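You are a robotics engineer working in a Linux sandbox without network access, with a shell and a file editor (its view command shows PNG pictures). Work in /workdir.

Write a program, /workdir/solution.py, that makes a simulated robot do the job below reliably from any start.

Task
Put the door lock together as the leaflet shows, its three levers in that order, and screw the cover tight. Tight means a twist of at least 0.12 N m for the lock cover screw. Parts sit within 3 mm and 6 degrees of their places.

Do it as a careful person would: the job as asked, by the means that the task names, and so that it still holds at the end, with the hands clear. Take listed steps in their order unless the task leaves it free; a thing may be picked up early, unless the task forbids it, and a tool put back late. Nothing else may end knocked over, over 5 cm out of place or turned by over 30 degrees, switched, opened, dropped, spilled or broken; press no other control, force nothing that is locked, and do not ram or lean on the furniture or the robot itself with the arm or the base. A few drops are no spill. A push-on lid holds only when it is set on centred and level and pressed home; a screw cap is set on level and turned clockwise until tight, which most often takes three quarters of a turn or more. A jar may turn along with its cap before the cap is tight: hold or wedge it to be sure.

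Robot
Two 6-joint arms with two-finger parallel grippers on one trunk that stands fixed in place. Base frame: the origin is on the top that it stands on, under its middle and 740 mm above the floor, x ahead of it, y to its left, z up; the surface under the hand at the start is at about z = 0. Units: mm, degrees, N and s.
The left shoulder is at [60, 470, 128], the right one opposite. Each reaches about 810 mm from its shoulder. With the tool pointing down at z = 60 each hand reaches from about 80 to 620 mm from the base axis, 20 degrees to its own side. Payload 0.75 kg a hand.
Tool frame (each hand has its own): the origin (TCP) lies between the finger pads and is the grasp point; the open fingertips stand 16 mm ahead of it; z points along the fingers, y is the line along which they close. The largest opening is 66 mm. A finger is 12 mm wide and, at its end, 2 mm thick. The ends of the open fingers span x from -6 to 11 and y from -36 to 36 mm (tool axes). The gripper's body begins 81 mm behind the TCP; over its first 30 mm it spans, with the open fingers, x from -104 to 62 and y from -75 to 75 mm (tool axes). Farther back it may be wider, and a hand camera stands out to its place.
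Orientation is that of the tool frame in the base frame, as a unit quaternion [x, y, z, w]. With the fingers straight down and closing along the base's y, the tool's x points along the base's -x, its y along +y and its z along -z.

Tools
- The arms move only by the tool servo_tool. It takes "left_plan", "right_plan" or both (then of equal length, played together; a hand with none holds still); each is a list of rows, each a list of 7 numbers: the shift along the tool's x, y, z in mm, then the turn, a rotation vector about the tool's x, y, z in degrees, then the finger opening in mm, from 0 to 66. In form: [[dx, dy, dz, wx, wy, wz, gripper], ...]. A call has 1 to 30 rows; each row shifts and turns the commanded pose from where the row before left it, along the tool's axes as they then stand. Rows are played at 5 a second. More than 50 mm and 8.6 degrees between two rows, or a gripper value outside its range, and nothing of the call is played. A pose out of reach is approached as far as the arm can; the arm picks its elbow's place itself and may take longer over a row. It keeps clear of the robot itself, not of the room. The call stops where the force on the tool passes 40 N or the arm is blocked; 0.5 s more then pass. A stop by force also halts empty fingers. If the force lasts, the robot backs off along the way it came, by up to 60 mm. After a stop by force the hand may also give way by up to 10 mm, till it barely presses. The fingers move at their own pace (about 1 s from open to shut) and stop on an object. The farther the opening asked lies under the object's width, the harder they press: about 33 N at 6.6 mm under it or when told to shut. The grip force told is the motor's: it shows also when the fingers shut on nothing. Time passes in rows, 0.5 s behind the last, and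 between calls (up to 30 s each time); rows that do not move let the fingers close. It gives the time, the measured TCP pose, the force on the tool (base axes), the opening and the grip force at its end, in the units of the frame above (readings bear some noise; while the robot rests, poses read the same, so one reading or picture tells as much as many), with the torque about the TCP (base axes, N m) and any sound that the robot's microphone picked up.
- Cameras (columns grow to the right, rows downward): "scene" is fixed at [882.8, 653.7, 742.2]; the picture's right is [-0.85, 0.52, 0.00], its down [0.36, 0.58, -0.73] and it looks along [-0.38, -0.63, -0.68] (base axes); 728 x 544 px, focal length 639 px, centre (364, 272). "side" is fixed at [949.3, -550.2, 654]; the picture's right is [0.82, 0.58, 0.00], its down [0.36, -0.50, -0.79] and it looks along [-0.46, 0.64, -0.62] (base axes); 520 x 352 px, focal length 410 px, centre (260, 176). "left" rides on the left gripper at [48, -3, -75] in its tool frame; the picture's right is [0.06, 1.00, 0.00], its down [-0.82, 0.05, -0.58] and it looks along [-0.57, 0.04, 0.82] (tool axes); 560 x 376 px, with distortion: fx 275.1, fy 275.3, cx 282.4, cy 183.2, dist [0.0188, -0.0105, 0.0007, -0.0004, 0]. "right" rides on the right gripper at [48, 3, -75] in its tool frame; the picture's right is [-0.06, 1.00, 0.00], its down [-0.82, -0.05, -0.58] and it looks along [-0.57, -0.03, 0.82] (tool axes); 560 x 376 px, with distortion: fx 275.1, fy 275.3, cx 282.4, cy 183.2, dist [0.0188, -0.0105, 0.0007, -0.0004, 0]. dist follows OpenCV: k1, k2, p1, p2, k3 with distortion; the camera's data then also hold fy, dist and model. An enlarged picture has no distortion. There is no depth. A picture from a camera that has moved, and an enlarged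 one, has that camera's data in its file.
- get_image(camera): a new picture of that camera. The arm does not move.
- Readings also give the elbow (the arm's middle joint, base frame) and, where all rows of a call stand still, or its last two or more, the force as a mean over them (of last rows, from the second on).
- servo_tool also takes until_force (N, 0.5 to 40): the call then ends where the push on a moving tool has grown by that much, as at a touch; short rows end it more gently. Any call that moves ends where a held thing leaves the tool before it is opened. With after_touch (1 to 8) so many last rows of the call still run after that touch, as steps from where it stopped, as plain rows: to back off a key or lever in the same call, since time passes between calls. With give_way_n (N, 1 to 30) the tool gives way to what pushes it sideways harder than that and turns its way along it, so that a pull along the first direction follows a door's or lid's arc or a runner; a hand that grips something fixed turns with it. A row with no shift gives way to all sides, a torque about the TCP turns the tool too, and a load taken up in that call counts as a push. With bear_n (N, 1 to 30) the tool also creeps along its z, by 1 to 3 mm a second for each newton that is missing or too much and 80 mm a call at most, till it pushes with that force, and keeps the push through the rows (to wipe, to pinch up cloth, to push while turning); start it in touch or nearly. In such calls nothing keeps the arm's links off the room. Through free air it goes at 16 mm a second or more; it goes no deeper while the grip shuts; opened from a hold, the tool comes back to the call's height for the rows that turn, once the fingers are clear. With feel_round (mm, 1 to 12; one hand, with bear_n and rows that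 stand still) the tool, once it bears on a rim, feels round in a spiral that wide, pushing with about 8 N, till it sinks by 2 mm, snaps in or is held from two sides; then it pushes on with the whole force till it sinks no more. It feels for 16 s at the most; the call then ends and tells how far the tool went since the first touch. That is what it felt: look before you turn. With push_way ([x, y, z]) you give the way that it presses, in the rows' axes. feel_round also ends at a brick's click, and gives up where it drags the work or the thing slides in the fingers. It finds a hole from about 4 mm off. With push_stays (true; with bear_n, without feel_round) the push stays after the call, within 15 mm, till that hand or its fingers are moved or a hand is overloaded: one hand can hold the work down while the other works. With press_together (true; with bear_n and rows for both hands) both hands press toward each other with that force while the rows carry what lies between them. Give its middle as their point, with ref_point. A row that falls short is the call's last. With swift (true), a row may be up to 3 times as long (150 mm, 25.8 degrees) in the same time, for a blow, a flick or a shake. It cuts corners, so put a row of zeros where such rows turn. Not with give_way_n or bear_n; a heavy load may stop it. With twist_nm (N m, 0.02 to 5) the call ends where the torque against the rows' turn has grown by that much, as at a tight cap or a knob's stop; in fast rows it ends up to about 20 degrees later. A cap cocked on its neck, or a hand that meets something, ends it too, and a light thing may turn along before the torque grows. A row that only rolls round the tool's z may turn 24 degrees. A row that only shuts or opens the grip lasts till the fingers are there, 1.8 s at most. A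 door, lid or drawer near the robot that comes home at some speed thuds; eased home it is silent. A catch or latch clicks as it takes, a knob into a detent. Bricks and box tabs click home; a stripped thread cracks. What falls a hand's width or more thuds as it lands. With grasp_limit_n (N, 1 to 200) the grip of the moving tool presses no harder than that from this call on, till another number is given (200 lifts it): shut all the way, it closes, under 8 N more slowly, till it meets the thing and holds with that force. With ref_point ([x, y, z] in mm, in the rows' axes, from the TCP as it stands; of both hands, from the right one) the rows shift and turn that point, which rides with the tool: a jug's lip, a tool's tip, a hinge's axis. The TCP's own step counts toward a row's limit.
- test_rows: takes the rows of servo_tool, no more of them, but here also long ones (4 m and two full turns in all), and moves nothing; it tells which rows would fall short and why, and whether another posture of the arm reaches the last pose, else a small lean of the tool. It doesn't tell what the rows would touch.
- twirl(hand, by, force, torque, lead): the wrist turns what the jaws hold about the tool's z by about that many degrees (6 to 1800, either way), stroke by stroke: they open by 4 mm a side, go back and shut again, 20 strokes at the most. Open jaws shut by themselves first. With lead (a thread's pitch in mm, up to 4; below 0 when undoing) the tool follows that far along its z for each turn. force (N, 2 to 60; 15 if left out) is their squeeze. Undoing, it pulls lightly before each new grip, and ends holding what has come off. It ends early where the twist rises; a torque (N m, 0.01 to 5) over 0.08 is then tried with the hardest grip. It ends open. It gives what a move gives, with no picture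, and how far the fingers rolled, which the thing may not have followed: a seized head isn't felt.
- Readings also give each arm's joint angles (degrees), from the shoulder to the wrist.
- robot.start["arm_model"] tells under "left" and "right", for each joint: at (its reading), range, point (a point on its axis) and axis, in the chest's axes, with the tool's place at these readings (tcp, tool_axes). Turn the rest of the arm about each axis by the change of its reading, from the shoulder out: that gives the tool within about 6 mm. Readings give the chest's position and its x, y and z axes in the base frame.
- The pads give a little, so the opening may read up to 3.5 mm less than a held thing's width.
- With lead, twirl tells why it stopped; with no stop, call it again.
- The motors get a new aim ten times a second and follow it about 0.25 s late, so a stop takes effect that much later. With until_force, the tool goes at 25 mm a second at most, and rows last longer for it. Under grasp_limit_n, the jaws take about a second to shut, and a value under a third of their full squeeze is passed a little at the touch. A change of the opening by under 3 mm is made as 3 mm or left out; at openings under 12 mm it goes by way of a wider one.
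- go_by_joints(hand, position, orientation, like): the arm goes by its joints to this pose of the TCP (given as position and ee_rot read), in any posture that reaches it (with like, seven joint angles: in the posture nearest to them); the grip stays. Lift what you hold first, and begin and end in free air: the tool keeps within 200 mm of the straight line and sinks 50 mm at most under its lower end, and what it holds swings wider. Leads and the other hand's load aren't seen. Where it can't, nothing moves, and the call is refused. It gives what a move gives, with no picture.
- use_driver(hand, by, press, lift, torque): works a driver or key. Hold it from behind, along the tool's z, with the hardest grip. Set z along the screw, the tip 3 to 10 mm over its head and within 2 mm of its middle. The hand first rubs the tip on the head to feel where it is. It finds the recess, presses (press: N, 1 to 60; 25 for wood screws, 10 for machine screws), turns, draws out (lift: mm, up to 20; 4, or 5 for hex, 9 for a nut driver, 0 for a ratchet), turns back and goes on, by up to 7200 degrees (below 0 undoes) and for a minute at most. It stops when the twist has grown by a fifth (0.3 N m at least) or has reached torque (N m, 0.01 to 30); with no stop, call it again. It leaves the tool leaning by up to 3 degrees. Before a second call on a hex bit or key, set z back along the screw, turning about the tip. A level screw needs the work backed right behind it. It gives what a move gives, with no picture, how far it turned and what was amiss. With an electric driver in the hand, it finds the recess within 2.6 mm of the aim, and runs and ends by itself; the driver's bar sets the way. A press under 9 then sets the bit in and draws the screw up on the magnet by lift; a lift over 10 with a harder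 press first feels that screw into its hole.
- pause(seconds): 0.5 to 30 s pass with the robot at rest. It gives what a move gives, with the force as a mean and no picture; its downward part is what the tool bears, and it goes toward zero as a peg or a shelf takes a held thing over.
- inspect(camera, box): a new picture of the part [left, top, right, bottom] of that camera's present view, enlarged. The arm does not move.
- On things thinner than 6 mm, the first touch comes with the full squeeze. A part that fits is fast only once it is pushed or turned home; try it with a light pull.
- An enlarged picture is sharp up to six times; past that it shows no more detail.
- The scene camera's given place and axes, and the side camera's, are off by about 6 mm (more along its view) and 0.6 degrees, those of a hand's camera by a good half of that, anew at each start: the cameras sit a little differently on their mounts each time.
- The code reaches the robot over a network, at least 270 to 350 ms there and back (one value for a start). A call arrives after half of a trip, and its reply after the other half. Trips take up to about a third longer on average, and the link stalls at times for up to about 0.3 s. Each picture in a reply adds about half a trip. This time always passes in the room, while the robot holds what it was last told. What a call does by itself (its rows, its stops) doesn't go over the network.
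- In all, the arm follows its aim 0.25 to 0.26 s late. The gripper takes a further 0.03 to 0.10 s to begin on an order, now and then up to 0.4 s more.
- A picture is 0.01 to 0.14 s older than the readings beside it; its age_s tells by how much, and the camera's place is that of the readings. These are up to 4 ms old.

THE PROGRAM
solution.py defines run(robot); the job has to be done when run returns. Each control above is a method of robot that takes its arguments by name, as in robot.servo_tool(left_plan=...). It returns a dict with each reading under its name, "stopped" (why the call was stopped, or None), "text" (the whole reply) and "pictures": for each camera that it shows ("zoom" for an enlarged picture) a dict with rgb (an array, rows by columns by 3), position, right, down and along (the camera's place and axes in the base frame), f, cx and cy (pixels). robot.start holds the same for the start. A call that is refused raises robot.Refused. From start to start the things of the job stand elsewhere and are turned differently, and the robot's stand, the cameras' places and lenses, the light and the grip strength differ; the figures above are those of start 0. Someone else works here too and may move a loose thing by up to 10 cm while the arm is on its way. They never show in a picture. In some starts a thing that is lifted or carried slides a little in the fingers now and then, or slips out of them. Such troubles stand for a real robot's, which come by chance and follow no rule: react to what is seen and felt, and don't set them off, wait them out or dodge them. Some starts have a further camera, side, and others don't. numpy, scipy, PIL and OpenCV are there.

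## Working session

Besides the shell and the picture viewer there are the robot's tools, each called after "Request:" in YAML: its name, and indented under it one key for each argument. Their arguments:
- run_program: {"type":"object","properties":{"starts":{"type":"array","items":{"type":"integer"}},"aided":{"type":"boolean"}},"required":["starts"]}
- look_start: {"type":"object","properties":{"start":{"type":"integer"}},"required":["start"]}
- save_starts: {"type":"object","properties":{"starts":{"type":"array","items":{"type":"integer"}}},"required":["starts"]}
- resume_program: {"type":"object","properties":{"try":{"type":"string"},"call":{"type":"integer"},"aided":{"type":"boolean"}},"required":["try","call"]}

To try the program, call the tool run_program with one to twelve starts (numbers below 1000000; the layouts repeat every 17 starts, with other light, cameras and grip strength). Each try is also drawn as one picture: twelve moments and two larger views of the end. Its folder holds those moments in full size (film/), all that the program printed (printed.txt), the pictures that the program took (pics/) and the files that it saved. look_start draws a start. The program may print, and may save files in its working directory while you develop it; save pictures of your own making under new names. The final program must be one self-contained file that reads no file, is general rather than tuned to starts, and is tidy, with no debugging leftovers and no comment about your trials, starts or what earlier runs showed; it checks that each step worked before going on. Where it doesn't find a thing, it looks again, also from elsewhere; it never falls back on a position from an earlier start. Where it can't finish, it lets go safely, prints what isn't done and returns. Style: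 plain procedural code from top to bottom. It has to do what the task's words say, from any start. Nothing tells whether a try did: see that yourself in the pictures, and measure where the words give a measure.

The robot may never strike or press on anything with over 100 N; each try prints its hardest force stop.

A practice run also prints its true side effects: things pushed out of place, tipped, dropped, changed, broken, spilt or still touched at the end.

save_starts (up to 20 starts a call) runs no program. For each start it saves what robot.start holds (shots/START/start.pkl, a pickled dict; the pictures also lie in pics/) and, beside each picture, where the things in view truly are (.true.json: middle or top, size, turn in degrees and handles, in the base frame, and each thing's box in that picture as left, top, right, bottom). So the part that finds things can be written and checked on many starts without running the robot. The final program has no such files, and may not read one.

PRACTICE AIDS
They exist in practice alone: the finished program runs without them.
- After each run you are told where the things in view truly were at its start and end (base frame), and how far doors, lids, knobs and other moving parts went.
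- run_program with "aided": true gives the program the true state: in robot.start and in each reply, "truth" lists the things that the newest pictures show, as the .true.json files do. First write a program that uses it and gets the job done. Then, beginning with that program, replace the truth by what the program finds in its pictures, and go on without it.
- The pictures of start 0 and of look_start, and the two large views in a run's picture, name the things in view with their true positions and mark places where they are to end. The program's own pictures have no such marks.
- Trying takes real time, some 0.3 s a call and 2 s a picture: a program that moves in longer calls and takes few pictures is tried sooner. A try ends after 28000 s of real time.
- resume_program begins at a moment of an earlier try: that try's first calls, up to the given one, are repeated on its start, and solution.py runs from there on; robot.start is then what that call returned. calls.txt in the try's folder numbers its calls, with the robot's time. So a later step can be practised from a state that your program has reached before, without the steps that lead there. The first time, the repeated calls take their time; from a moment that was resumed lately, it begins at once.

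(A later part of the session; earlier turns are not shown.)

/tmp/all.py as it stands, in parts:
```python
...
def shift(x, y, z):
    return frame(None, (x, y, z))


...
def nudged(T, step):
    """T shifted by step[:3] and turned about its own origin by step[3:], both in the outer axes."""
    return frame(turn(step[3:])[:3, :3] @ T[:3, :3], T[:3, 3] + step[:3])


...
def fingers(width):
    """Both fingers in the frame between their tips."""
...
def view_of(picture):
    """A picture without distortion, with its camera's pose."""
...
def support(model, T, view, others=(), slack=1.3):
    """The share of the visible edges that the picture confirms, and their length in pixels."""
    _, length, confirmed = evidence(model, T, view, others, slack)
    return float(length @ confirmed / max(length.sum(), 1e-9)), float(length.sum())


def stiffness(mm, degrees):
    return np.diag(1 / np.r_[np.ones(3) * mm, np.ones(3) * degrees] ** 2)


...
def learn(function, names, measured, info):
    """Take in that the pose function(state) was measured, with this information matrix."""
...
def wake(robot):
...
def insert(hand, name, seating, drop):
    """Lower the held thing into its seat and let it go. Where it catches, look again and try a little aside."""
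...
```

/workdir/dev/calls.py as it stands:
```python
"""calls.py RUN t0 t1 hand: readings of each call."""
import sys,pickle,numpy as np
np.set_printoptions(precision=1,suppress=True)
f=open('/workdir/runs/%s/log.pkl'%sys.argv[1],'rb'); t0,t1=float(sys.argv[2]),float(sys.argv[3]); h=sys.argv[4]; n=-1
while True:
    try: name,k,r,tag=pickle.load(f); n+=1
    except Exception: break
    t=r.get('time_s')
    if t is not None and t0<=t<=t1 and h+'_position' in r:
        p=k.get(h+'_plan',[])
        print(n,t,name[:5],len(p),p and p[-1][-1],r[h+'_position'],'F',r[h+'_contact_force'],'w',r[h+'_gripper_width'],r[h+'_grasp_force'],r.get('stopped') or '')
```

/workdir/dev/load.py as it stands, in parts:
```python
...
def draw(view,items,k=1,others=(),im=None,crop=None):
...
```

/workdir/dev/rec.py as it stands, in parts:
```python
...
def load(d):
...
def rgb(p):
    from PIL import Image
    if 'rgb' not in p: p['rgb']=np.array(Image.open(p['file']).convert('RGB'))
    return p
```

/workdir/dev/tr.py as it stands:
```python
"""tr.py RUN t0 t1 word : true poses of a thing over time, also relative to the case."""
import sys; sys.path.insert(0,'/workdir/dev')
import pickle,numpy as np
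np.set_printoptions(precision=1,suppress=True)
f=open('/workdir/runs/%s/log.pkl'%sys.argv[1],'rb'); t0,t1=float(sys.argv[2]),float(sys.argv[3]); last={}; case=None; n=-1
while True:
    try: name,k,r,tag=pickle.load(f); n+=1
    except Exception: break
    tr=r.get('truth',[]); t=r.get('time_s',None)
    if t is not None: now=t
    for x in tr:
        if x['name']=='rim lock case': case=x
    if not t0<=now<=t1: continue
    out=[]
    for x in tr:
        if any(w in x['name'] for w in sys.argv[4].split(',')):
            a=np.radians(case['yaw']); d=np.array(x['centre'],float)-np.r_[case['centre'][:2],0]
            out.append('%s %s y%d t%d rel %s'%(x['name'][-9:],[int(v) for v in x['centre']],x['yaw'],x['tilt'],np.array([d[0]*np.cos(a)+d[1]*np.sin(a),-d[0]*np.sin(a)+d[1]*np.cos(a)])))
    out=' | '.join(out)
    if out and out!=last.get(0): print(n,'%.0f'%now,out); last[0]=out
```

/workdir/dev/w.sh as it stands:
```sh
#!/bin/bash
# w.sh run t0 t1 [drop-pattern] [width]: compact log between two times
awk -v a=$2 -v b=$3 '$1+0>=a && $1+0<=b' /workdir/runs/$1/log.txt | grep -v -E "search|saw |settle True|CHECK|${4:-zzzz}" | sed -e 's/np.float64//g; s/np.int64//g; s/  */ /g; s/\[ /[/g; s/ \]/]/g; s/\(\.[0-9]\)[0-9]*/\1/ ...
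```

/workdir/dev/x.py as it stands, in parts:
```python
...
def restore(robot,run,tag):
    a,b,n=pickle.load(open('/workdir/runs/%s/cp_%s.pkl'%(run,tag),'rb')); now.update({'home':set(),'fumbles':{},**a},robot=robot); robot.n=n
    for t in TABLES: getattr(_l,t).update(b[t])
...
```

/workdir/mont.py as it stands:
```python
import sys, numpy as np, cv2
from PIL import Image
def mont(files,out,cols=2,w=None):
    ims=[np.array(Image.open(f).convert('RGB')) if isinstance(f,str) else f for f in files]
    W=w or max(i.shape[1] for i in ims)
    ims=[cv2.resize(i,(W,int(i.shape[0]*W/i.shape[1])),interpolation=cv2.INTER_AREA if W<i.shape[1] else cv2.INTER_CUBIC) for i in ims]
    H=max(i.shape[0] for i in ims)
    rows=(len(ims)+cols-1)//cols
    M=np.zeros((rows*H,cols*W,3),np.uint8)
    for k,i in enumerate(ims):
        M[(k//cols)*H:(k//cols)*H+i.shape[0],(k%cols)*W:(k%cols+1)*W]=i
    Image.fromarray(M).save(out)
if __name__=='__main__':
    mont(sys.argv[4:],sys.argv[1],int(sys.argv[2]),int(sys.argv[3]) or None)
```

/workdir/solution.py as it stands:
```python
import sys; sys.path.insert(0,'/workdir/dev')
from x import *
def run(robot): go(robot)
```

View /workdir/m1.png

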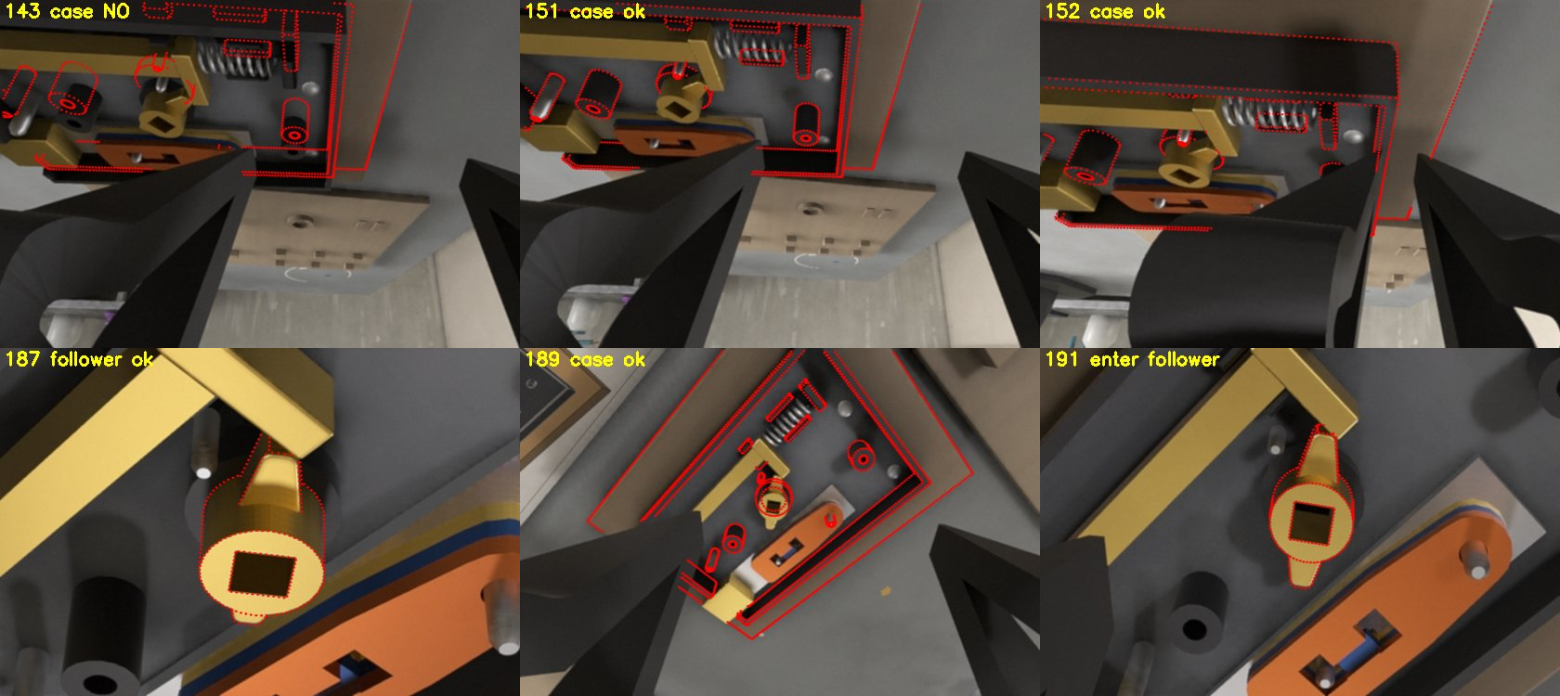

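```bash
cd /workdir && cat > dev/yaws.py <<'E'
"""yaws.py RUN word: the thing's turn relative to the case over time, once it is in the case."""
import sys; sys.path.insert(0,'/workdir/dev')
import pickle,numpy as np,glob,re
for d in sorted(glob.glob('/workdir/runs/%s_start*'%sys.argv[1]),key=lambda d:int(d.split('start')[1])):
    steps=[(float(l.split()[0]),l.split()[2]) for l in open(d+'/log.txt') if '====' in l]
    f=open(d+'/log.pkl','rb'); case=None; out=[]; last=None; now=0
    while True:
        try: name,k,r,tag=pickle.load(f)
        except Exception: break
        now=r.get('time_s',now); tr=r.get('truth',[])
        c=[x for x in tr if x['name']=='rim lock case']; p=[x for x in tr if sys.argv[2] in x['name']]
        if c and p:
            c,p=c[0],p[0]
            if np.hypot(*(np.array(p['centre'])-c['centre'])[:2])<60 and p['centre'][2]<44:
                y=(p['yaw']-c['yaw']+90)%180-90
                if last is None or abs(y-last)>=2: out.append('%d(s%s,c%d):%d'%(now,[s for t,s in steps if t<=now][-1],c['yaw'],y)); last=y
    print(d.split('_')[-1],' '.join(out[:22]))
E
python dev/yaws.py 029 follower; python dev/yaws.py 029 copper; grep -o '"[a-z_]*":' shots/0/pics/*scene.true.json | sort | uniq -c | head -20; grep -i -n "follower" -A12 shots/0/pics/*scene.true.json | head -40
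```

```text
start4 314(s2,c0):45
start5 328(s2,c88):45 541(s6,c88):43
start7 306(s2,c177):46 501(s5,c177):40
start8 368(s2,c9):45 607(s6,c9):39 706(s8,c10):41
start9 280(s2,c173):46 465(s5,c173):41
start10 351(s2,c2):46
start11 288(s2,c4):46 675(s7,c4):42
start12 305(s2,c2):47 522(s6,c2):45 634(s8,c66):43
start13 488(s2,c-99):46
start14 402(s2,c93):45
start15 368(s2,c8):46 659(s6,c8):38 924(s8,c49):36 1354(s8,c88):59 1363(s8,c91):41 1369(s8,c91):46
start16 266(s2,c19):45 652(s8,c82):47
start4 
start5 592(s7,c88):-1
start7 
start8 653(s7,c9):0 706(s8,c10):2 713(s8,c10):4
start9 593(s7,c173):0 644(s8,c163):-2 650(s8,c168):-4
start10 939(s7,c2):0
start11 671(s7,c4):0 725(s8,c44):-2 733(s8,c87):-4
start12 581(s7,c2):1 628(s8,c41):-1
start13 791(s7,c-99):0
start14 767(s7,c93):0
start15 712(s7,c8):1 919(s8,c32):-1 1016(s8,c88):3
start16 582(s7,c19):0
     15 "box":
     15 "centre":
     15 "foot_top_z":
      1 "handles":
     15 "name":
     15 "size":
      1 "things":
     15 "tilt":
      1 "time_s":
     15 "yaw":
1:{"time_s": 0.0, "things": [{"name": "rim lock case", "centre": [482.0, 22.0, 25.0], "size": [190.0, 140.0, 50.0], "yaw": -151.0, "tilt": 0, "foot_top_z": [0.0, 50.0], "box": [301, 242, 432, 351]}, {"name": "latch bolt", "centre": [326.0, -237.0, 14.0], "size": [108.0, 26.0, 13.0], "yaw": 140.0, "tilt": 9, "foot_top_z": [0.0, 29.0], "box": [340, 177, 394, 197]}, {"name": "latch spring", "centre": [382.0, -165.0, 14.0], "size": [28.0, 10.0, 10.0], "yaw": 77.0, "tilt": 0, "foot_top_z": [9.0, 19.0], "box": [357, 208, 366, 220]}, {"name": "spindle follower", "centre": [405.0, -319.0, 17.0], "size": [32.0, 16.0, 15.0], "yaw": -101.0, "tilt": 0, "foot_top_z": [9.0, 24.0], "box": [308, 172, 316, 182]}, {"name": "dead bolt", "centre": [430.0, -220.0, 25.0], "size": [116.0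, 22.0, 15.0], "yaw": 90.0, "tilt": 0, "foot_top_z": [17.0, 32.0], "box": [306, 184, 346, 224]}, {"name": "brass lock lever", "centre": [530.0, -272.0, 19.0], "size": [66.0, 20.0, 3.0], "yaw": 90.0, "tilt": 0, "foot_top_z": [17.0, 20.0], "box": [254, 197, 276, 218]}, {"name": "blued lock lever", "centre": [485.0, -272.0, 19.0], "size": [66.0, 20.0, 3.0], "yaw": 90.0, "tilt": 0, "foot_top_z": [17.0, 20.0], "box": [276, 190, 297, 210]}, {"name": "copper lock lever", "centre": [575.0, -272.0, 19.0], "size": [66.0, 20.0, 3.0], "yaw": 90.0, "tilt": 0, "foot_top_z": [17.0, 20.0], "box": [232, 204, 254, 225]}, {"name": "lock cover", "centre": [500.0, 390.0, 19.0], "size": [146.0, 94.0, 14.0], "yaw": -101.0, "tilt": 9, "foot_top_z": [0.0, 38.0], "box": [452, 411, 571, 539]}, {"name": "lock cover screw", "centre": [483.0, 269.0, 13.0], "size": [9.0, 9.0, 14.0], "yaw": 119.0, "tilt": 75, "foot_top_z": [5.0, 20.0], "box": [457, 393, 464, 404]}, {"name": "lock cover screw", "centre": [458.0, 172.0, 4.0], "size": [9.0, 9.0, 14.0], "yaw": 117.0, "tilt": 76, "foot_top_z": [-4.0, 11.0], "box": [431, 346, 438, 355]}, {"name": "lock leaflet", "centre": [179.0, 97.0, 133.0], "size": [420.0, 193.0, 265.0], "yaw": 91.0, "tilt": 0, "foot_top_z": [0.0, 265.0], "box": [422, 78, 718, 361]}, {"name": "short screwdriver", "centre": [380.0, 346.0, 57.0], "size": [95.0, 36.0, 33.0], "yaw": -78.0, "tilt": 83, "foot_top_z": [8.0, 107.0], "handles": [[380.0, 349.0, 83.0]], "box": [552, 358, 584, 398]}, {"name": "lock cover board", "centre": [461.0, 299.0, 23.0], "size": [210.0, 270.0, 45.0], "yaw": 97.0, "tilt": 0, "foot_top_z": [0.0, 45.0], "box": [364, 322, 609, 527]}, {"name": "lock parts board", "centre": [470.0, -220.0, 9.0], "size": [210.0, 270.0, 17.0], "yaw": 90.0, "tilt": 0, "foot_top_z": [0.0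, 17.0], "box": [219, 170, 397, 276]}]}
```

```bash
cd /workdir && python dev/calls.py 029_start15 938 966 left | cut -c1-100; grep -E "^ *(9[3-6][0-9])" runs/029_start15/log.txt | grep -E "saw|settle|observe" | cut -c1-150; ls runs/029_start15/film
```

```text
608 945.7 servo 20 66.0 [376.9, 73.9, 76.1] F [-3.6, 4.2, -0.1] w 65.8 0.1 
610 947.8 servo 3 12.0 [378.6, 69.7, 56.8] F [0.3, -0.7, 1.7] w 11.6 0.1 
612 949.8 servo 3 12.0 [379.2, 69.4, 45.0] F [-0.9, 0.4, 3.9] w 11.6 0.0 
613 951.0 servo 2 12.0 [379.5, 69.4, 45.1] F [-0.5, 0.8, 9.5] w 11.3 0.1 
614 952.3 servo 2 12.0 [380.2, 69.0, 44.9] F [-0.9, 0.5, 10.1] w 11.0 0.1 
615 953.5 servo 2 12.0 [380.1, 69.0, 44.9] F [0.0, 0.1, 11.8] w 11.0 0.0 
616 954.7 servo 2 12.0 [380.0, 68.9, 44.8] F [-1.6, 2.2, 8.9] w 11.0 0.1 
617 955.9 servo 2 12.0 [380.0, 69.0, 44.7] F [-0.4, 1.7, 12.1] w 11.0 0.0 
618 957.1 servo 2 12.0 [379.9, 68.8, 44.9] F [-3.1, 4.1, 6.6] w 11.3 0.0 
619 958.4 servo 2 12.0 [380.0, 68.9, 44.8] F [-0.3, 1.0, 13.4] w 11.0 0.2 
620 959.5 servo 2 12.0 [379.7, 68.9, 44.8] F [-0.8, 2.0, 10.7] w 11.6 0.0 
621 960.7 servo 2 12.0 [380.0, 68.9, 44.8] F [-1.6, 0.5, 12.6] w 11.3 0.0 
622 962.0 servo 2 12.0 [379.8, 69.0, 44.8] F [0.9, -1.4, 13.0] w 11.6 0.0 
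623 963.2 servo 2 12.0 [379.3, 69.1, 44.8] F [-0.1, 1.8, 9.1] w 11.9 0.3 
624 964.4 servo 2 12.0 [379.3, 69.1, 44.8] F [-1.8, 2.9, 11.8] w 11.9 0.6 
625 965.8 servo 1 0.0 [376.3, 68.1, 45.1] F [-0.6, 2.2, 14.2] w 2.9 22.7 
 931.0   saw case scene step [ 8.36 -0.42 -0.61 -0.1  -0.03  7.77] surprise 13 support 0.61
 931.0   observe #160 case scene True 
 936.6   saw case left step [ 6.49 10.25 -1.59  0.97  0.58  1.76] surprise 31 support 0.49
 936.6   observe #161 case left True 
 936.6   saw case scene step [-7.53 -6.29 -0.5  -0.1  -0.09 -1.06] surprise 35 support 0.62
 936.6   observe #162 case scene True 
 936.6   saw tool board scene step [-1.49 -1.04 -2.08 -0.06 -0.08  0.01] surprise 2 support 0.65
 936.6   observe #163 tool board scene True 
 936.6   saw case side step [ 0.41 -0.48  0.18 -0.11 -0.19 -0.06] surprise 1 support 0.69
 936.6   observe #164 case side True 
 936.6   saw tool board side step [-0.8   0.49 -1.4  -0.04 -0.06 -0.07] surprise 3 support 0.67
 936.6   observe #165 tool board side True 
 945.7   saw case left step [-1.39 -1.64  0.39 -0.56 -0.61 -0.  ] surprise 8 support 0.59
 945.7   observe #166 case left True 
 947.8   settle True calls 0 [ 0.3  -0.87 -0.95 -0.41  0.13  0.37]
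 947.8   saw case left step [ 0.01 -0.3   0.38 -0.37 -0.48 -0.08] surprise 5 support 0.59
 947.8   observe #167 case left True 
 964.4   settle False calls 12 [-0.61  0.06 -2.83  0.16  0.27  0.04]
 967.9   saw case scene step [-0.34 -0.58 -0.27 -0.07 -0.02  0.18] surprise 0 support 0.61
 967.9   observe #168 case scene True 
00_0s.png
01_47s.png
02_101s.png
03_219s.png
04_340s.png
05_523s.png
06_844s.png
07_1040s.png
08_1280s.png
09_1578s.png
10_1942s.png
11_2318s.png
```

```bash
cd /workdir && cat > /tmp/t3.py <<'E'
import sys; sys.path.insert(0,'/workdir/dev')
import x; from x import *
import load as L, glob,os
class R: pass
np.set_printoptions(precision=1,suppress=True,linewidth=200)
for s in (4,5,7,8,9,10,11,12,13,14,15,16):
    for tag in ('1','8','10'):
        if not os.path.exists('/workdir/runs/029_start%d/cp_%s.pkl'%(s,tag)): continue
        restore(R(),'029_start%d'%s,tag)
        o=[]
        for h in HANDS:
            m=inv(TIP)@nudged(np.eye(4),np.array(MOUNTS[h])); sl=slots[h+' camera']
            o+=[gap(m,state[h+' camera']),np.sqrt(np.diag(now['cov'])[sl][:3])]
        print(s,tag,*o,state['left'][:6])
E
python /tmp/t3.py
```

```text
4 1 [ 2.1  1.4 -2.8  0.1  0.3 -0.1] [0.2 0.2 0.2] [ 3.6 -2.4  0.3  0.2  0.  -0. ] [0.2 0.2 0.2] [ 0.5  0.7 -1.2 -1.8  2.8 -1.9]
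5 1 [-1.4  0.4  8.   0.1  0.1  0.2] [0.1 0.2 0.2] [ 3.9 -2.6 -0.2 -0.3 -0.1  0. ] [0.2 0.2 0.2] [-0.2  0.8 -1.4  2.5  0.  -2.1]
5 8 [-1.3  0.4  8.1  0.1  0.   0.1] [0.1 0.2 0.2] [ 4.1 -2.4 -0.1 -0.2 -0.2  0. ] [0.1 0.1 0.2] [-1.1  0.8 -1.1  2.6  0.4 -2.3]
5 10 [-1.4  0.2  8.  -0.   0.2  0.1] [0.1 0.1 0.1] [ 4.1 -2.3 -0.2 -0.2 -0.2  0.1] [0.1 0.1 0.2] [-1.   0.8 -0.6  2.7 -0.  -2. ]
7 1 [-0.4  1.3  4.   0.3 -0.1 -0.1] [0.1 0.2 0.2] [ 5.2  1.5 -6.4 -0.4  0.2  0.2] [0.2 0.2 0.2] [-1.3  0.7 -1.1  2.5  0.6 -1.1]
8 1 [-0.6  0.9  1.1  0.1 -0.2  0.3] [0.2 0.3 0.2] [ 0.1  0.5 -1.  -0.1  0.2  0.2] [0.2 0.2 0.2] [-1.4  0.4 -0.6  3.8 -0.1  1.3]
8 8 [-0.6  1.   1.   0.2 -0.1  0.4] [0.1 0.2 0.2] [ 0.1  0.7 -1.   0.   0.1  0.3] [0.1 0.1 0.2] [-1.8  0.3 -0.2  4.  -0.2  0.6]
9 1 [-2.5  2.2  5.  -0.  -0.1 -0.2] [0.2 0.2 0.2] [-1.  -3.8 -1.3 -0.1  0.2 -0.1] [0.2 0.2 0.2] [ 0.5 -0.3  0.5 -4.8  0.2 -1.5]
9 8 [-2.5  2.2  5.  -0.  -0.1 -0.2] [0.2 0.2 0.2] [-1.  -3.6 -1.3  0.   0.2 -0. ] [0.1 0.1 0.2] [ 1.4 -0.4  0.3 -4.8  0.4 -0.7]
9 10 [-2.6  2.2  5.  -0.  -0.  -0.2] [0.1 0.1 0.2] [-1.  -3.6 -1.3  0.   0.2 -0.1] [0.1 0.1 0.2] [ 1.4 -0.8  0.7 -5.1  0.  -0.9]
10 1 [-0.8  2.2  5.8  0.2 -0.1 -0.1] [0.2 0.2 0.2] [-0.5 -3.8 -0.1  0.   0.  -0.2] [0.2 0.2 0.2] [-1.3  0.5 -0.6  1.6  0.8  1.1]
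10 8 [-0.9  2.3  5.8  0.2 -0.  -0.1] [0.2 0.2 0.2] [-0.5 -3.7 -0.2  0.1  0.  -0.2] [0.1 0.1 0.2] [-0.6  0.5 -0.7  1.6  0.7  1.6]
10 10 [-1.2  2.5  5.5  0.3  0.3 -0. ] [0.1 0.1 0.1] [-0.5 -3.6 -0.3  0.1  0.  -0.2] [0.1 0.1 0.2] [-0.7  0.2 -0.2  1.8  0.1  1.3]
11 1 [ 1.9  1.4  0.7 -0.   0.1  0.1] [0.2 0.3 0.2] [-2.   3.4  3.3  0.2  0.2 -0.1] [0.2 0.3 0.2] [ 0.  -0.4  0.3 -1.6  0.6  2.6]
11 8 [ 1.8  1.4  0.7 -0.1  0.2  0. ] [0.2 0.3 0.2] [-2.   3.2  3.2  0.1  0.2 -0.1] [0.1 0.1 0.1] [ 0.3  0.1 -0.  -1.6  0.7  2.2]
11 10 [ 1.7  1.2  0.5 -0.2  0.3 -0. ] [0.1 0.1 0.2] [-1.9  3.4  3.2  0.2  0.2 -0. ] [0.1 0.1 0.1] [ 0.4  0.2 -0.3 -1.8  0.5  2.3]
12 1 [ 2.4 -2.9 -0.5  0.1  0.1  0.2] [0.2 0.2 0.2] [-5.1  0.9  9.1 -0.3 -0.   0.1] [0.2 0.2 0.2] [-2.2 -0.2  0.1  6.6  0.9  3.6]
12 8 [ 2.4 -2.9 -0.5  0.1  0.1  0.2] [0.2 0.2 0.2] [-5.1  1.   9.1 -0.3 -0.   0.1] [0.1 0.1 0.1] [-2.1  0.4 -0.6  6.6  1.   3.4]
12 10 [ 2.4 -3.2 -0.5 -0.   0.1  0.1] [0.1 0.1 0.2] [-5.1  1.   9.  -0.3 -0.   0.2] [0.1 0.1 0.1] [-2.   0.4 -0.5  6.5  0.8  3.6]
13 1 [-7.7  2.3  7.4  0.1  0.   0.3] [0.1 0.2 0.1] [-2.1 -1.5 -0.9 -0.1  0.1  0.1] [0.2 0.2 0.2] [-1.7 -0.7  0.7  2.  -1.  -5.6]
13 8 [-7.7  2.3  7.4  0.1  0.   0.3] [0.1 0.2 0.1] [-2.2 -1.4 -1.  -0.   0.1  0.2] [0.1 0.1 0.2] [-0.6 -0.2 -0.   1.9 -0.9 -5.1]
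13 10 [-7.8  2.1  7.3 -0.   0.1  0.2] [0.1 0.1 0.1] [-2.2 -1.4 -0.9 -0.1  0.1  0.2] [0.1 0.1 0.1] [-0.6 -0.2  0.1  1.7 -1.1 -5. ]
14 1 [ 6.1  0.6 -5.4 -0.3  0.2  0.1] [0.2 0.3 0.2] [ 4.2  0.1 -2.4 -0.3  0.4  0.3] [0.2 0.2 0.2] [ 0.3 -0.3  0.3 -2.   0.   2.2]
14 8 [ 6.   0.4 -5.5 -0.4  0.3  0. ] [0.2 0.2 0.2] [ 4.2  0.4 -2.4 -0.1  0.4  0.3] [0.1 0.1 0.2] [ 0.8 -0.2  0.1 -2.4 -0.2  2.7]
14 10 [ 6.2  0.1 -5.4 -0.6  0.2 -0.1] [0.1 0.2 0.2] [ 4.2  0.3 -2.4 -0.1  0.4  0.3] [0.1 0.1 0.2] [ 0.8 -0.4  0.2 -2.4 -0.3  2.9]
15 1 [-0.8 -7.7  6.5 -1.5 -0.3 -0.2] [0.2 0.3 0.2] [ 6.6  0.9 -5.3 -0.2  0.2  0.2] [0.2 0.2 0.2] [-1.  -0.8 -0.6  0.2 -1.6  5.3]
15 8 [-0.8 -7.8  6.6 -1.6 -0.3 -0.2] [0.2 0.3 0.2] [ 6.5  1.1 -5.4 -0.1  0.3  0.3] [0.1 0.1 0.2] [-1.2 -1.2 -0.   0.2 -1.7  5. ]
15 10 [-0.5 -6.1  5.4 -0.3 -0.3  0.1] [0.1 0.1 0.2] [ 6.4  1.2 -5.5 -0.   0.3  0.3] [0.1 0.1 0.2] [-1.5 -1.9 -0.   1.6 -2.3  4.1]
16 1 [ 1.2 -0.6 -8.5 -0.2 -0.1 -0.2] [0.2 0.3 0.2] [-0.3 -0.7  3.  -0.3  0.   0.1] [0.2 0.2 0.2] [ 1.9  0.3 -0.9 -1.4  0.4 -0.4]
16 8 [ 1.2 -0.6 -8.5 -0.2 -0.1 -0.2] [0.2 0.3 0.2] [-0.3 -0.6  3.  -0.2 -0.   0.2] [0.1 0.1 0.1] [ 0.4  0.2 -0.4 -1.1  0.3 -0.8]
16 10 [ 1.1 -0.9 -8.6 -0.3 -0.  -0.2] [0.1 0.2 0.2] [-0.3 -0.6  3.  -0.2 -0.   0.2] [0.1 0.1 0.1] [ 0.4 -0.2  0.2 -1.3  0.  -0.4]
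```

```bash
cd /workdir && cat dev/rec.py | head -50; cat dev/load.py | head -40; head -12 runs/029_start15/calls.txt | cut -c1-150
```

```text
"""Development only: records all calls of a try, and loads them again with their pictures."""
import pickle,glob,os,time
import numpy as np
class Rec:
    def __init__(s,robot):
        s._r=robot; s.start=robot.start; s.Refused=robot.Refused; s._f=open('log.pkl','wb'); s._put('start',{},robot.start); s.tag=None; s.n=0
    def _put(s,name,k,r):
        r=dict(r); r['pictures']={c:{a:b for a,b in p.items() if a!='rgb'} for c,p in r.get('pictures',{}).items()}
        pickle.dump((name,k,r,getattr(s,'tag',None) if name!='start' else None),s._f); s._f.flush()
    def __getattr__(s,name):
        if name.startswith('_'): raise AttributeError(name)
        def call(**k):
            s.n+=1; r=getattr(s._r,name)(**k); s._put(name,k,r); return r
        return call
def load(d):
    L=[]
    with open(d+'/log.pkl','rb') as f:
        while True:
            try: L.append(pickle.load(f))
            except (EOFError,pickle.UnpicklingError): break
    files=sorted(glob.glob(d+'/pics/*.png'),key=lambda f:int(os.path.basename(f).split('_')[0]))
    for n,k,r,t in L:
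        for c,p in r['pictures'].items():
            f=[x for x in files if x.endswith('_'+c+'.png')]
            if f: p['file']=f[0]; files.remove(f[0])
    return L
def rgb(p):
    from PIL import Image
    if 'rgb' not in p: p['rgb']=np.array(Image.open(p['file']).convert('RGB'))
    return p
"""Development only: runs the source pieces in one namespace."""
import glob,sys
sys.path.insert(0,'/workdir/dev'); sys.path.insert(0,'/workdir')
for _f in sorted(glob.glob('/workdir/src/*.py')): exec(compile(open(_f).read(),_f,'exec'))
from PIL import Image
from mont import mont
import rec
np.set_printoptions(precision=2,suppress=True,linewidth=170)
def draw(view,items,k=1,others=(),im=None,crop=None):
    im=cv2.resize(view['rgb'],None,fx=k,fy=k,interpolation=cv2.INTER_CUBIC) if im is None else im
    allp=[]
    for n,(m,T) in enumerate(items):
        s=showing(m,T,view,others); px=(project(view,apply(T,m['points'][s]))+.5)*k-.5; allp.append(px)
        for p in px: cv2.circle(im,(int(p[0]*16),int(p[1]*16)),10,[(255,0,0),(0,255,0),(0,255,255),(255,0,255)][n%4],-1,cv2.LINE_AA,4)
    if crop and len(np.vstack(allp)):
        p=np.vstack(allp); c=(p.min(0)+p.max(0))/2; s=max((p.max(0)-p.min(0))*[1,1.33])/2+crop
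        im=cv2.getRectSubPix(im,(int(2*s),int(1.5*s)),tuple(map(float,c)))
    return im
def ortho(view,T,z,xr,yr,k,grid=10):
    xs=np.arange(xr[0],xr[1],1/k); ys=np.arange(yr[1],yr[0],-1/k); X,Y=np.meshgrid(xs,ys)
    px=project(view,apply(T,np.stack([X,Y,0*X+z],-1))).astype(np.float32)
    im=cv2.remap(view['rgb'],px[...,0],px[...,1],cv2.INTER_CUBIC)
    im=(255*(im/255.)**.7).astype(np.uint8)
    for x in np.arange(np.ceil(xr[0]/grid)*grid,xr[1],grid):
        cv2.putText(im,'%d'%x,(int((x-xr[0])*k)-8,12),0,.4,(255,0,0),1)
        for y in np.arange(np.ceil(yr[0]/grid)*grid,yr[1],grid):
            cv2.drawMarker(im,(int(round((x-xr[0])*k)),int(round((yr[1]-y)*k))),(255,0,0),0,5,1)
    for y in np.arange(np.ceil(yr[0]/grid)*grid,yr[1],grid): cv2.putText(im,'%d'%y,(0,int((yr[1]-y)*k)+4),0,.4,(255,0,0),1)
    return im
def truth_pose(t): return shift(t['centre'][0],t['centre'][1],0)@rz(t['yaw'])
1 4.2 s servo_tool
2 5.3 s servo_tool
3 5.7 s inspect
4 7.5 s servo_tool
5 7.9 s inspect
6 9.5 s servo_tool
7 13.7 s servo_tool
8 14.7 s servo_tool
9 15.1 s inspect
10 17.1 s servo_tool
11 17.6 s inspect
12 19.2 s servo_tool
```

```bash
cd /workdir && cat > dev/cal.py <<'E'
"""Replays the finger calibration of recorded tries offline."""
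import sys; sys.path.insert(0,'/workdir/dev')
from load import *
import load as L
class Replay:
    def __init__(s,d):
        s.L=rec.load(d); s.i=0; s.start=s.L[0][2]
        for p in s.start['pictures'].values(): rec.rgb(p)
    def __getattr__(s,name):
        def call(**k):
            while True:
                s.i+=1; n,kw,r,_=s.L[s.i]
                if n==name: break
            for p in r['pictures'].values(): rec.rgb(p)
            s.kw=kw
            return r
        return call
def pairs(d):
    """(hand,width,view) of the calibration pictures."""
    R=Replay(d); wake(R); out=[]; last=None
    for n,k,r,_ in R.L[1:14]:
        if n=='servo_tool': last=r
        if n=='inspect' and k['camera'] in HANDS and len(out)<4:
            h=k['camera']; v=view_of(rec.rgb(r['pictures']['zoom'])); v['camera']=h
            out.append((h,round(last[h+'_gripper_width']*2)/2,v))
    return out
if __name__=='__main__':
    tiles=[]
    for s in sys.argv[2:]:
        for h,w,v in pairs('/workdir/runs/%s_start%s'%(sys.argv[1],s))[:2]:
            camera=h+' camera'; model=fingers(w); v.update(pose=state[camera],blinds=[])
            grid=itertools.product((-8,-4,0,4,8),(-4,0,4),(-4,4)) if w>60 else [(0,0,0)]
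            fits=[fit(model,shift(*st),v,stiffness(6,.5),2 if w>60 else .7,anchor=np.eye(4)) for st in grid]
            T,info=max(fits,key=lambda it:support(model,it[0],v,slack=2)[0])
            print(s,h,w,gap(np.eye(4),T),support(model,T,v))
            tiles.append(cv2.resize(draw(v,[(model,T)],2),(780,524)))
            if support(model,T,v)[0]>.4: learn(lambda s_:v['pose']@inv(s_[camera]),[camera],T,info)
    Image.fromarray(np.vstack([np.hstack(tiles[i:i+2]) for i in range(0,len(tiles),2)])).save('/workdir/m1.png')
E
python dev/cal.py 029 15 13
```

```text
15 left 66.0 [ 0.92  4.44 -5.6  -0.27  0.43 -1.5 ] (0.6077863528646271, 884.9751695626851)
15 left 30.0 [ 0.1   1.2   0.53  0.05 -0.09 -0.36] (0.5506324433013787, 1201.6107252422466)
13 left 66.0 [ 7.66 -1.88 -7.54  0.33  0.03  0.  ] (0.9578853365187492, 869.3789701743947)
13 left 30.0 [-0.18 -0.1   0.55 -0.4  -0.12 -0.22] (0.8355067685646901, 1206.8188872156584)
```

View /workdir/m1.png

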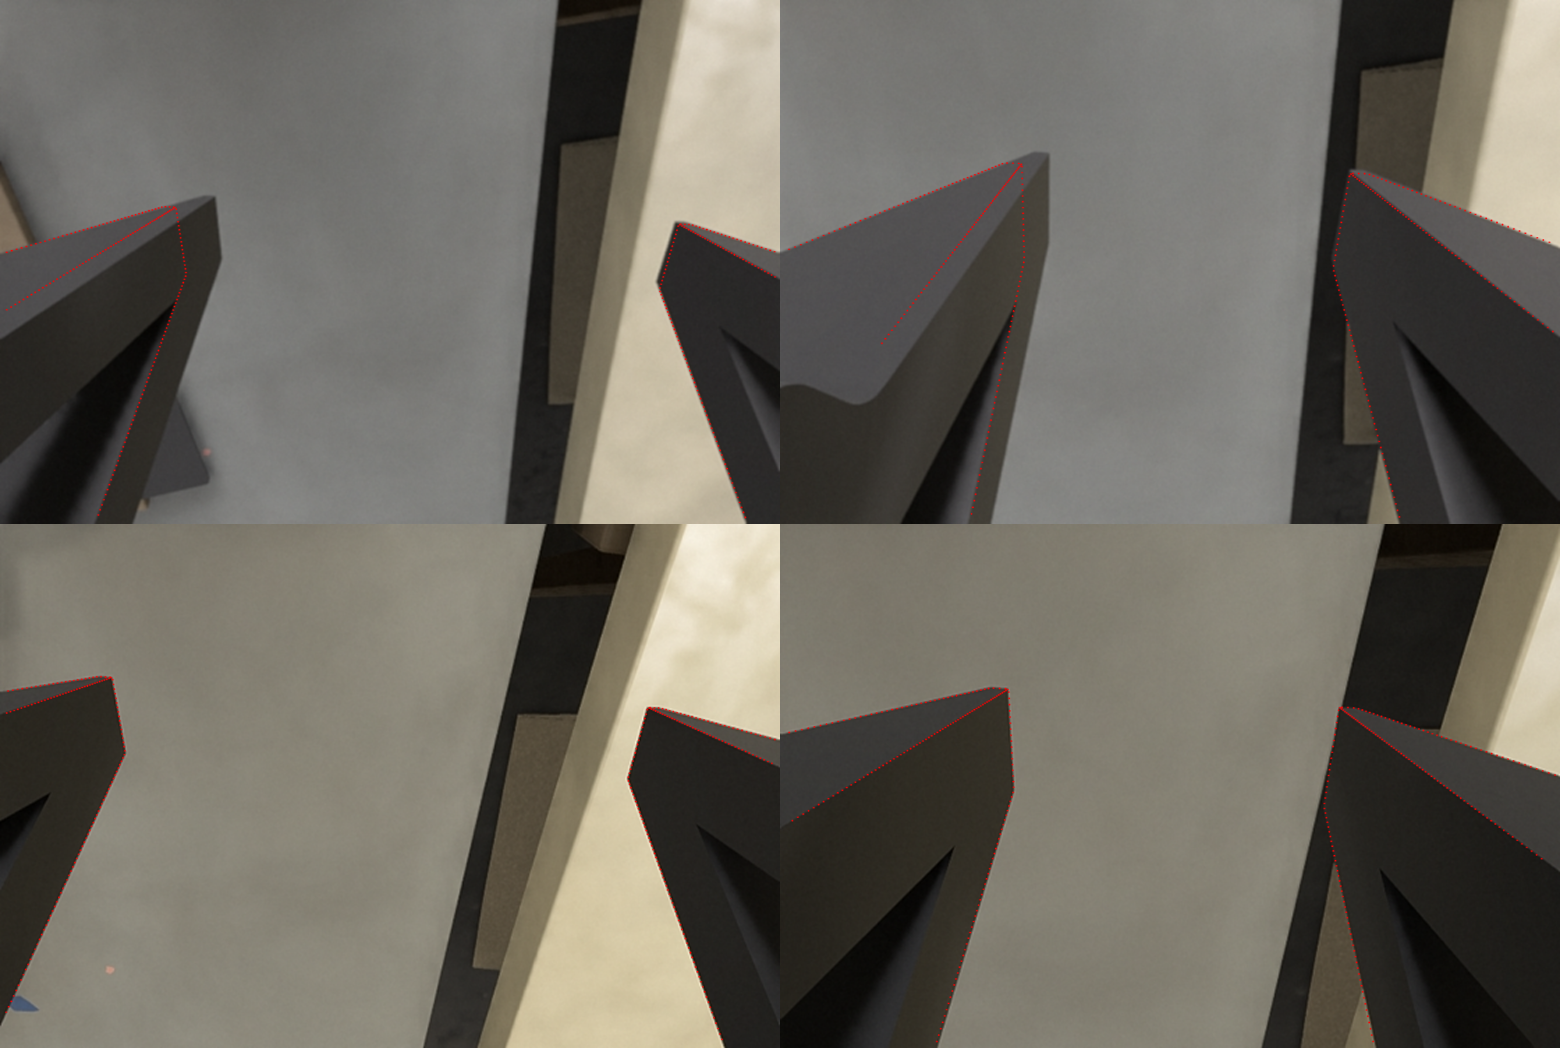

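```bash
cd /workdir && dev/w.sh 029_start14 1180 1420 "#.*True|!! (play|send|settle|fit_|bring_in)" 170 | head -70; python dev/tr.py 029_start14 1180 1420 "cover screw,cover board" | cut -c1-250 | awk 'NR%3==1' | head -14
```

```text
1181 stroke 200 w 8 z 48 [([320, 4, 47], 37, 0)] ([321, 36, 25], 91, 0)
1200 stroke 200 w 8 z 47.6 [([318, 6, 47], -158, 0)] ([320, 38, 25], 91, 0)
1214 stroke 200 w 8 z 48.2 [([318, 6, 46], 10, 0)] ([319, 38, 25], 91, 0)
1226 stroke 200 w 8 z 46.9 [([318, 6, 46], 178, 0)] ([319, 38, 25], 91, 0)
1240 stroke 200 w 8 z 47.1 [([318, 6, 45], -21, 0)] ([319, 38, 25], 91, 0)
1254 stroke 200 w 8 z 46.9 [([317, 7, 45], 147, 0)] ([319, 39, 25], 90, 0)
1266 stroke 200 w 8 z 46.8 [([316, 9, 44], -51, 0)] ([318, 41, 25], 90, 0)
1282 stroke 200 w 8 z 47.3 [([316, 9, 44], 111, 0)] ([318, 41, 25], 90, 0)
1295 stroke 200 w 8 z 47 [([316, 9, 44], -85, 0)] ([318, 41, 25], 90, 0)
1314 !! turn_wrist the left arm was stopped: stopped in row 15 (left hand): the held thing left the tool; the commanded pose is now the measured one
1314 !! run_down the left arm was stopped: stopped in row 15 (left hand): the held thing left the tool; the commanded pose is now the measured one
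1319 ==== 10 fitting the second screw real 2382
1323 best_grip left second screw 3.1 w 9 24 lean 35 [-0.1 -0.4 11.2]
1333 #320 tool board left False share 0.2 len 2184
1333 #321 second screw left False share 0 len 585
1333 LOCATE second screw [445.9 386.3 11.8]
1336 #322 tool board left False share 0.2 len 2151
1336 ENTER #323 second screw left [478.7 370.6 10.6 -78.4 74.6]
1347 #324 tool board left False share 0.3 len 1868
1347 best_grip left second screw 4.9 w 9 24 lean 22 [-0.1 -0.5 11.4]
1347 best_grip left second screw 4.9 w 9 24 lean 22 [-0.1 -0.5 11.4]
1371 grasp left [468.7 367.5 12.6] F [0.4 -0.4 4.8] M [0 0 0] w 8 28 None
1373 seat_plan second screw cost 3.1 drop 0 lean 57
1373 put_plan second screw cost 5.6 [318.2 213.4 2.4 167.4 76.]
1383 #332 second screw scene False share 0.4 len 54
1383 #333 cover side False share 0.3 len 632
1383 #334 second screw side False share 0 len 0
1383 #336 second screw right False share 0.5 len 102
1383 #338 cover left False share 0.9 len 131
1383 at seat second screw [1.3 -6.4 22.2 -0.9 0.1 0.1] ('TRUE', [1, -6, 23], 'tilt', 2)
1389 #343 cover side False share 0.4 len 540
1389 #344 second screw side False share 0 len 0
1389 at seat second screw [0.3 -0 8.6 0.5 1 -0.2] ('TRUE', [-0, 0, 10], 'tilt', 2)
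1398 sink second screw [0.5 1.3 2.8 0.2 -0 -0.2] F [0.4 -0.7 0.7] ('TRUE', [-0, 1, 4], 'tilt', 1)
1400 sink second screw [0.4 1.3 1.9 0.1 0.1 -0.3] F [0.8 0.9 6.] ('TRUE', [-0, 1, 3], 'tilt', 1)
1401 sink second screw [0.2 1.3 2 0.2 0.3 -0.3] F [-0.5 0.4 5.4] ('TRUE', [-0, 1, 3], 'tilt', 1)
1402 sink second screw [0.1 0.2 -1.1 0.2 -0.1 -0.2] F [-5.7 4.2 1.6] ('TRUE', [-0, 0, 0], 'tilt', 0)
1402 #352 second screw scene False share 0.7 len 10
1402 #353 cover side False share 0.3 len 524
1402 #354 second screw side False share 0 len 0
1402 #356 second screw right False share 0.4 len 73
1402 #358 cover left False share 0 len 0
1402 at seat second screw [-0.2 0 -0.8 0.1 -0.1 -0.1] ('TRUE', [-0, 0, 0], 'tilt', 0)
1413 #361 case scene False share 0.4 len 2742
1413 #364 second screw side False share 0 len 0
1413 REVIEW second screw True [0 -0.1 0 0.3 0.2 0.2]
780 1181 ver screw [320, 4, 47] y37 t0 rel [-32.    1.6] | ver screw [441, 386, 13] y-34 t75 rel [ 347.9 -126.1] | ver board [479, 373, 23] y88 t0 rel [ 334.2 -163.9]
798 1214 ver screw [318, 6, 46] y10 t0 rel [-32.    1.6] | ver screw [441, 386, 13] y-34 t75 rel [ 345.8 -128.1] | ver board [479, 373, 23] y88 t0 rel [ 332.2 -165.8]
811 1241 ver screw [318, 6, 45] y-21 t0 rel [-32.    1.6] | ver screw [441, 386, 13] y-34 t75 rel [ 345.8 -128.1] | ver board [479, 373, 23] y88 t0 rel [ 332.2 -165.8]
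832 1282 ver screw [316, 9, 44] y111 t0 rel [-32.   2.] | ver screw [441, 386, 13] y-34 t75 rel [ 345. -123.] | ver board [479, 373, 23] y88 t0 rel [ 332. -161.]
854 1324 ver screw [441, 386, 13] y-34 t75 rel [ 346. -123.] | ver board [479, 373, 23] y88 t0 rel [ 333. -161.]
881 1374 ver screw [473, 370, 51] y-45 t75 rel [ 330. -155.] | ver board [509, 357, 23] y87 t0 rel [ 317. -191.]
886 1383 ver screw [316, 8, 44] y-117 t0 rel [-32.   2.] | ver screw [336, 95, 71] y19 t2 rel [ 55. -18.] | ver board [509, 357, 23] y87 t0 rel [ 317. -191.]
890 1383 ver screw [336, 95, 71] y19 t2 rel [ 55. -18.] | ver board [509, 357, 23] y87 t0 rel [ 317. -191.]
893 1389 ver screw [316, 8, 44] y-117 t0 rel [-32.   2.] | ver screw [330, 94, 57] y19 t2 rel [ 54. -12.] | ver board [509, 357, 23] y87 t0 rel [ 317. -191.]
897 1389 ver screw [330, 94, 57] y19 t2 rel [ 54. -12.] | ver board [509, 357, 23] y87 t0 rel [ 317. -191.]
900 1398 ver screw [330, 93, 56] y19 t1 rel [ 53. -12.] | ver board [509, 357, 23] y87 t0 rel [ 317. -191.]
904 1403 ver screw [330, 94, 48] y19 t0 rel [ 54. -12.] | ver board [509, 357, 23] y87 t0 rel [ 317. -191.]
908 1403 ver screw [330, 94, 48] y18 t0 rel [ 54. -12.] | ver board [509, 357, 23] y87 t0 rel [ 317. -191.]
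915 1414 ver screw [316, 8, 44] y-117 t0 rel [-32.   2.] | ver screw [330, 94, 48] y18 t0 rel [ 54. -12.] | ver board [509, 357, 23] y87 t0 rel [ 317. -191.]
```

```bash
cd /workdir && python dev/calls.py 029_start14 1300 1336 left | cut -c1-250; grep -E "^ *13[12][0-9]" runs/029_start14/log.txt | grep -v -E "saw|search" | cut -c1-220; python mont.py m1.png 3 520 runs/029_start14/v317.jpg runs/029_start14/v318.jpg runs/029_start14/v320.jpg
```

```text
840 1300.2 servo 15 17.0 [320.5, 11.1, 62.5] F [-0.6, 1.9, 5.6] w 17.1 0.4 
842 1302.3 servo 2 17.0 [319.6, 11.4, 62.4] F [0.3, 1.8, 1.8] w 16.7 0.1 
843 1303.6 servo 2 17.0 [319.5, 11.5, 62.4] F [-1.9, 5.4, 1.1] w 16.7 0.2 
844 1304.9 servo 2 17.0 [318.6, 9.7, 62.5] F [1.8, -2.7, -0.6] w 16.7 0.2 
845 1306.2 servo 2 17.0 [319.0, 8.7, 62.7] F [4.2, -6.3, -0.2] w 16.7 0.0 
846 1307.5 servo 2 17.0 [318.5, 9.7, 64.3] F [-3.5, 5.8, -0.8] w 16.7 0.1 
847 1308.9 servo 2 17.0 [317.5, 8.5, 63.4] F [2.8, -5.5, -1.3] w 16.7 0.1 
848 1310.2 servo 1 0.0 [317.0, 8.5, 63.5] F [3.9, -6.4, -0.5] w 8.0 27.7 
849 1314.4 servo 15 0.0 [318.0, 14.4, 63.6] F [-1.2, 1.0, -0.5] w 0.0 22.6 stopped in row 15 (left hand): the held thing left the tool; the commanded pose is now the measured one
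850 1315.7 servo 2 0.0 [318.0, 14.4, 63.6] F [-0.5, 1.0, 0.8] w 0.0 21.7 
851 1317.0 servo 1 6.0 [318.1, 14.4, 63.6] F [-0.5, 1.1, -1.1] w 6.1 0.0 
852 1319.3 servo 7 6.0 [318.3, 14.7, 103.0] F [-0.5, 0.1, -1.8] w 6.1 0.1 
853 1323.9 servo 15 66.0 [418.6, 396.3, 143.3] F [5.1, -1.2, 1.2] w 65.7 0.1 
856 1329.5 servo 14 66.0 [447.8, 382.6, 120.8] F [2.6, -1.1, 1.4] w 65.7 0.0 stopped in row 14 (left hand): the force on the tool passed its limit at 45 N (the readings are from after the stop); the commanded pose is now the measured one
857 1333.7 servo 13 66.0 [418.8, 396.8, 142.1] F [-3.3, 1.0, -0.3] w 65.7 0.2 
1314.4 !! send the left arm was stopped: stopped in row 15 (left hand): the held thing left the tool; the commanded pose is now the measured one
1314.4 !! send the left arm was stopped: stopped in row 15 (left hand): the held thing left the tool; the commanded pose is now the measured one
1314.4 !! turn_wrist the left arm was stopped: stopped in row 15 (left hand): the held thing left the tool; the commanded pose is now the measured one
1314.4 !! run_down the left arm was stopped: stopped in row 15 (left hand): the held thing left the tool; the commanded pose is now the measured one
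1314.4 !! fit_screw the left arm was stopped: stopped in row 15 (left hand): the held thing left the tool; the commanded pose is now the measured one
1319.3 ==== 10 fitting the second screw real 2382
1319.3 CHECKPOINT 10 call 852 cpu 172
1323.9   observe #318 tool board left True 
1323.9   observe #319 second screw left True 
1323.9 best_grip left second screw  3.14 w 9.0 24 lean 35 [-0.15 -0.42 11.26]
1329.5 !! send the left arm was stopped: stopped in row 14 (left hand): the force on the tool passed its limit at 45 N (the readings are from after the stop); the commanded pose is now the measured one
1329.5 !! send the left arm was stopped: stopped in row 14 (left hand): the force on the tool passed its limit at 45 N (the readings are from after the stop); the commanded pose is now the measured one
1329.5 !! play the left arm was stopped: stopped in row 14 (left hand): the force on the tool passed its limit at 45 N (the readings are from after the stop); the commanded pose is now the measured one
1329.5 !! bring_in the left arm was stopped: stopped in row 14 (left hand): the force on the tool passed its limit at 45 N (the readings are from after the stop); the commanded pose is now the measured one
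1329.5 !! fit_part the left arm was stopped: stopped in row 14 (left hand): the force on the tool passed its limit at 45 N (the readings are from after the stop); the commanded pose is now the measured one
1329.5 !! fit_screw the left arm was stopped: stopped in row 14 (left hand): the force on the tool passed its limit at 45 N (the readings are from after the stop); the commanded pose is now the measured one
```

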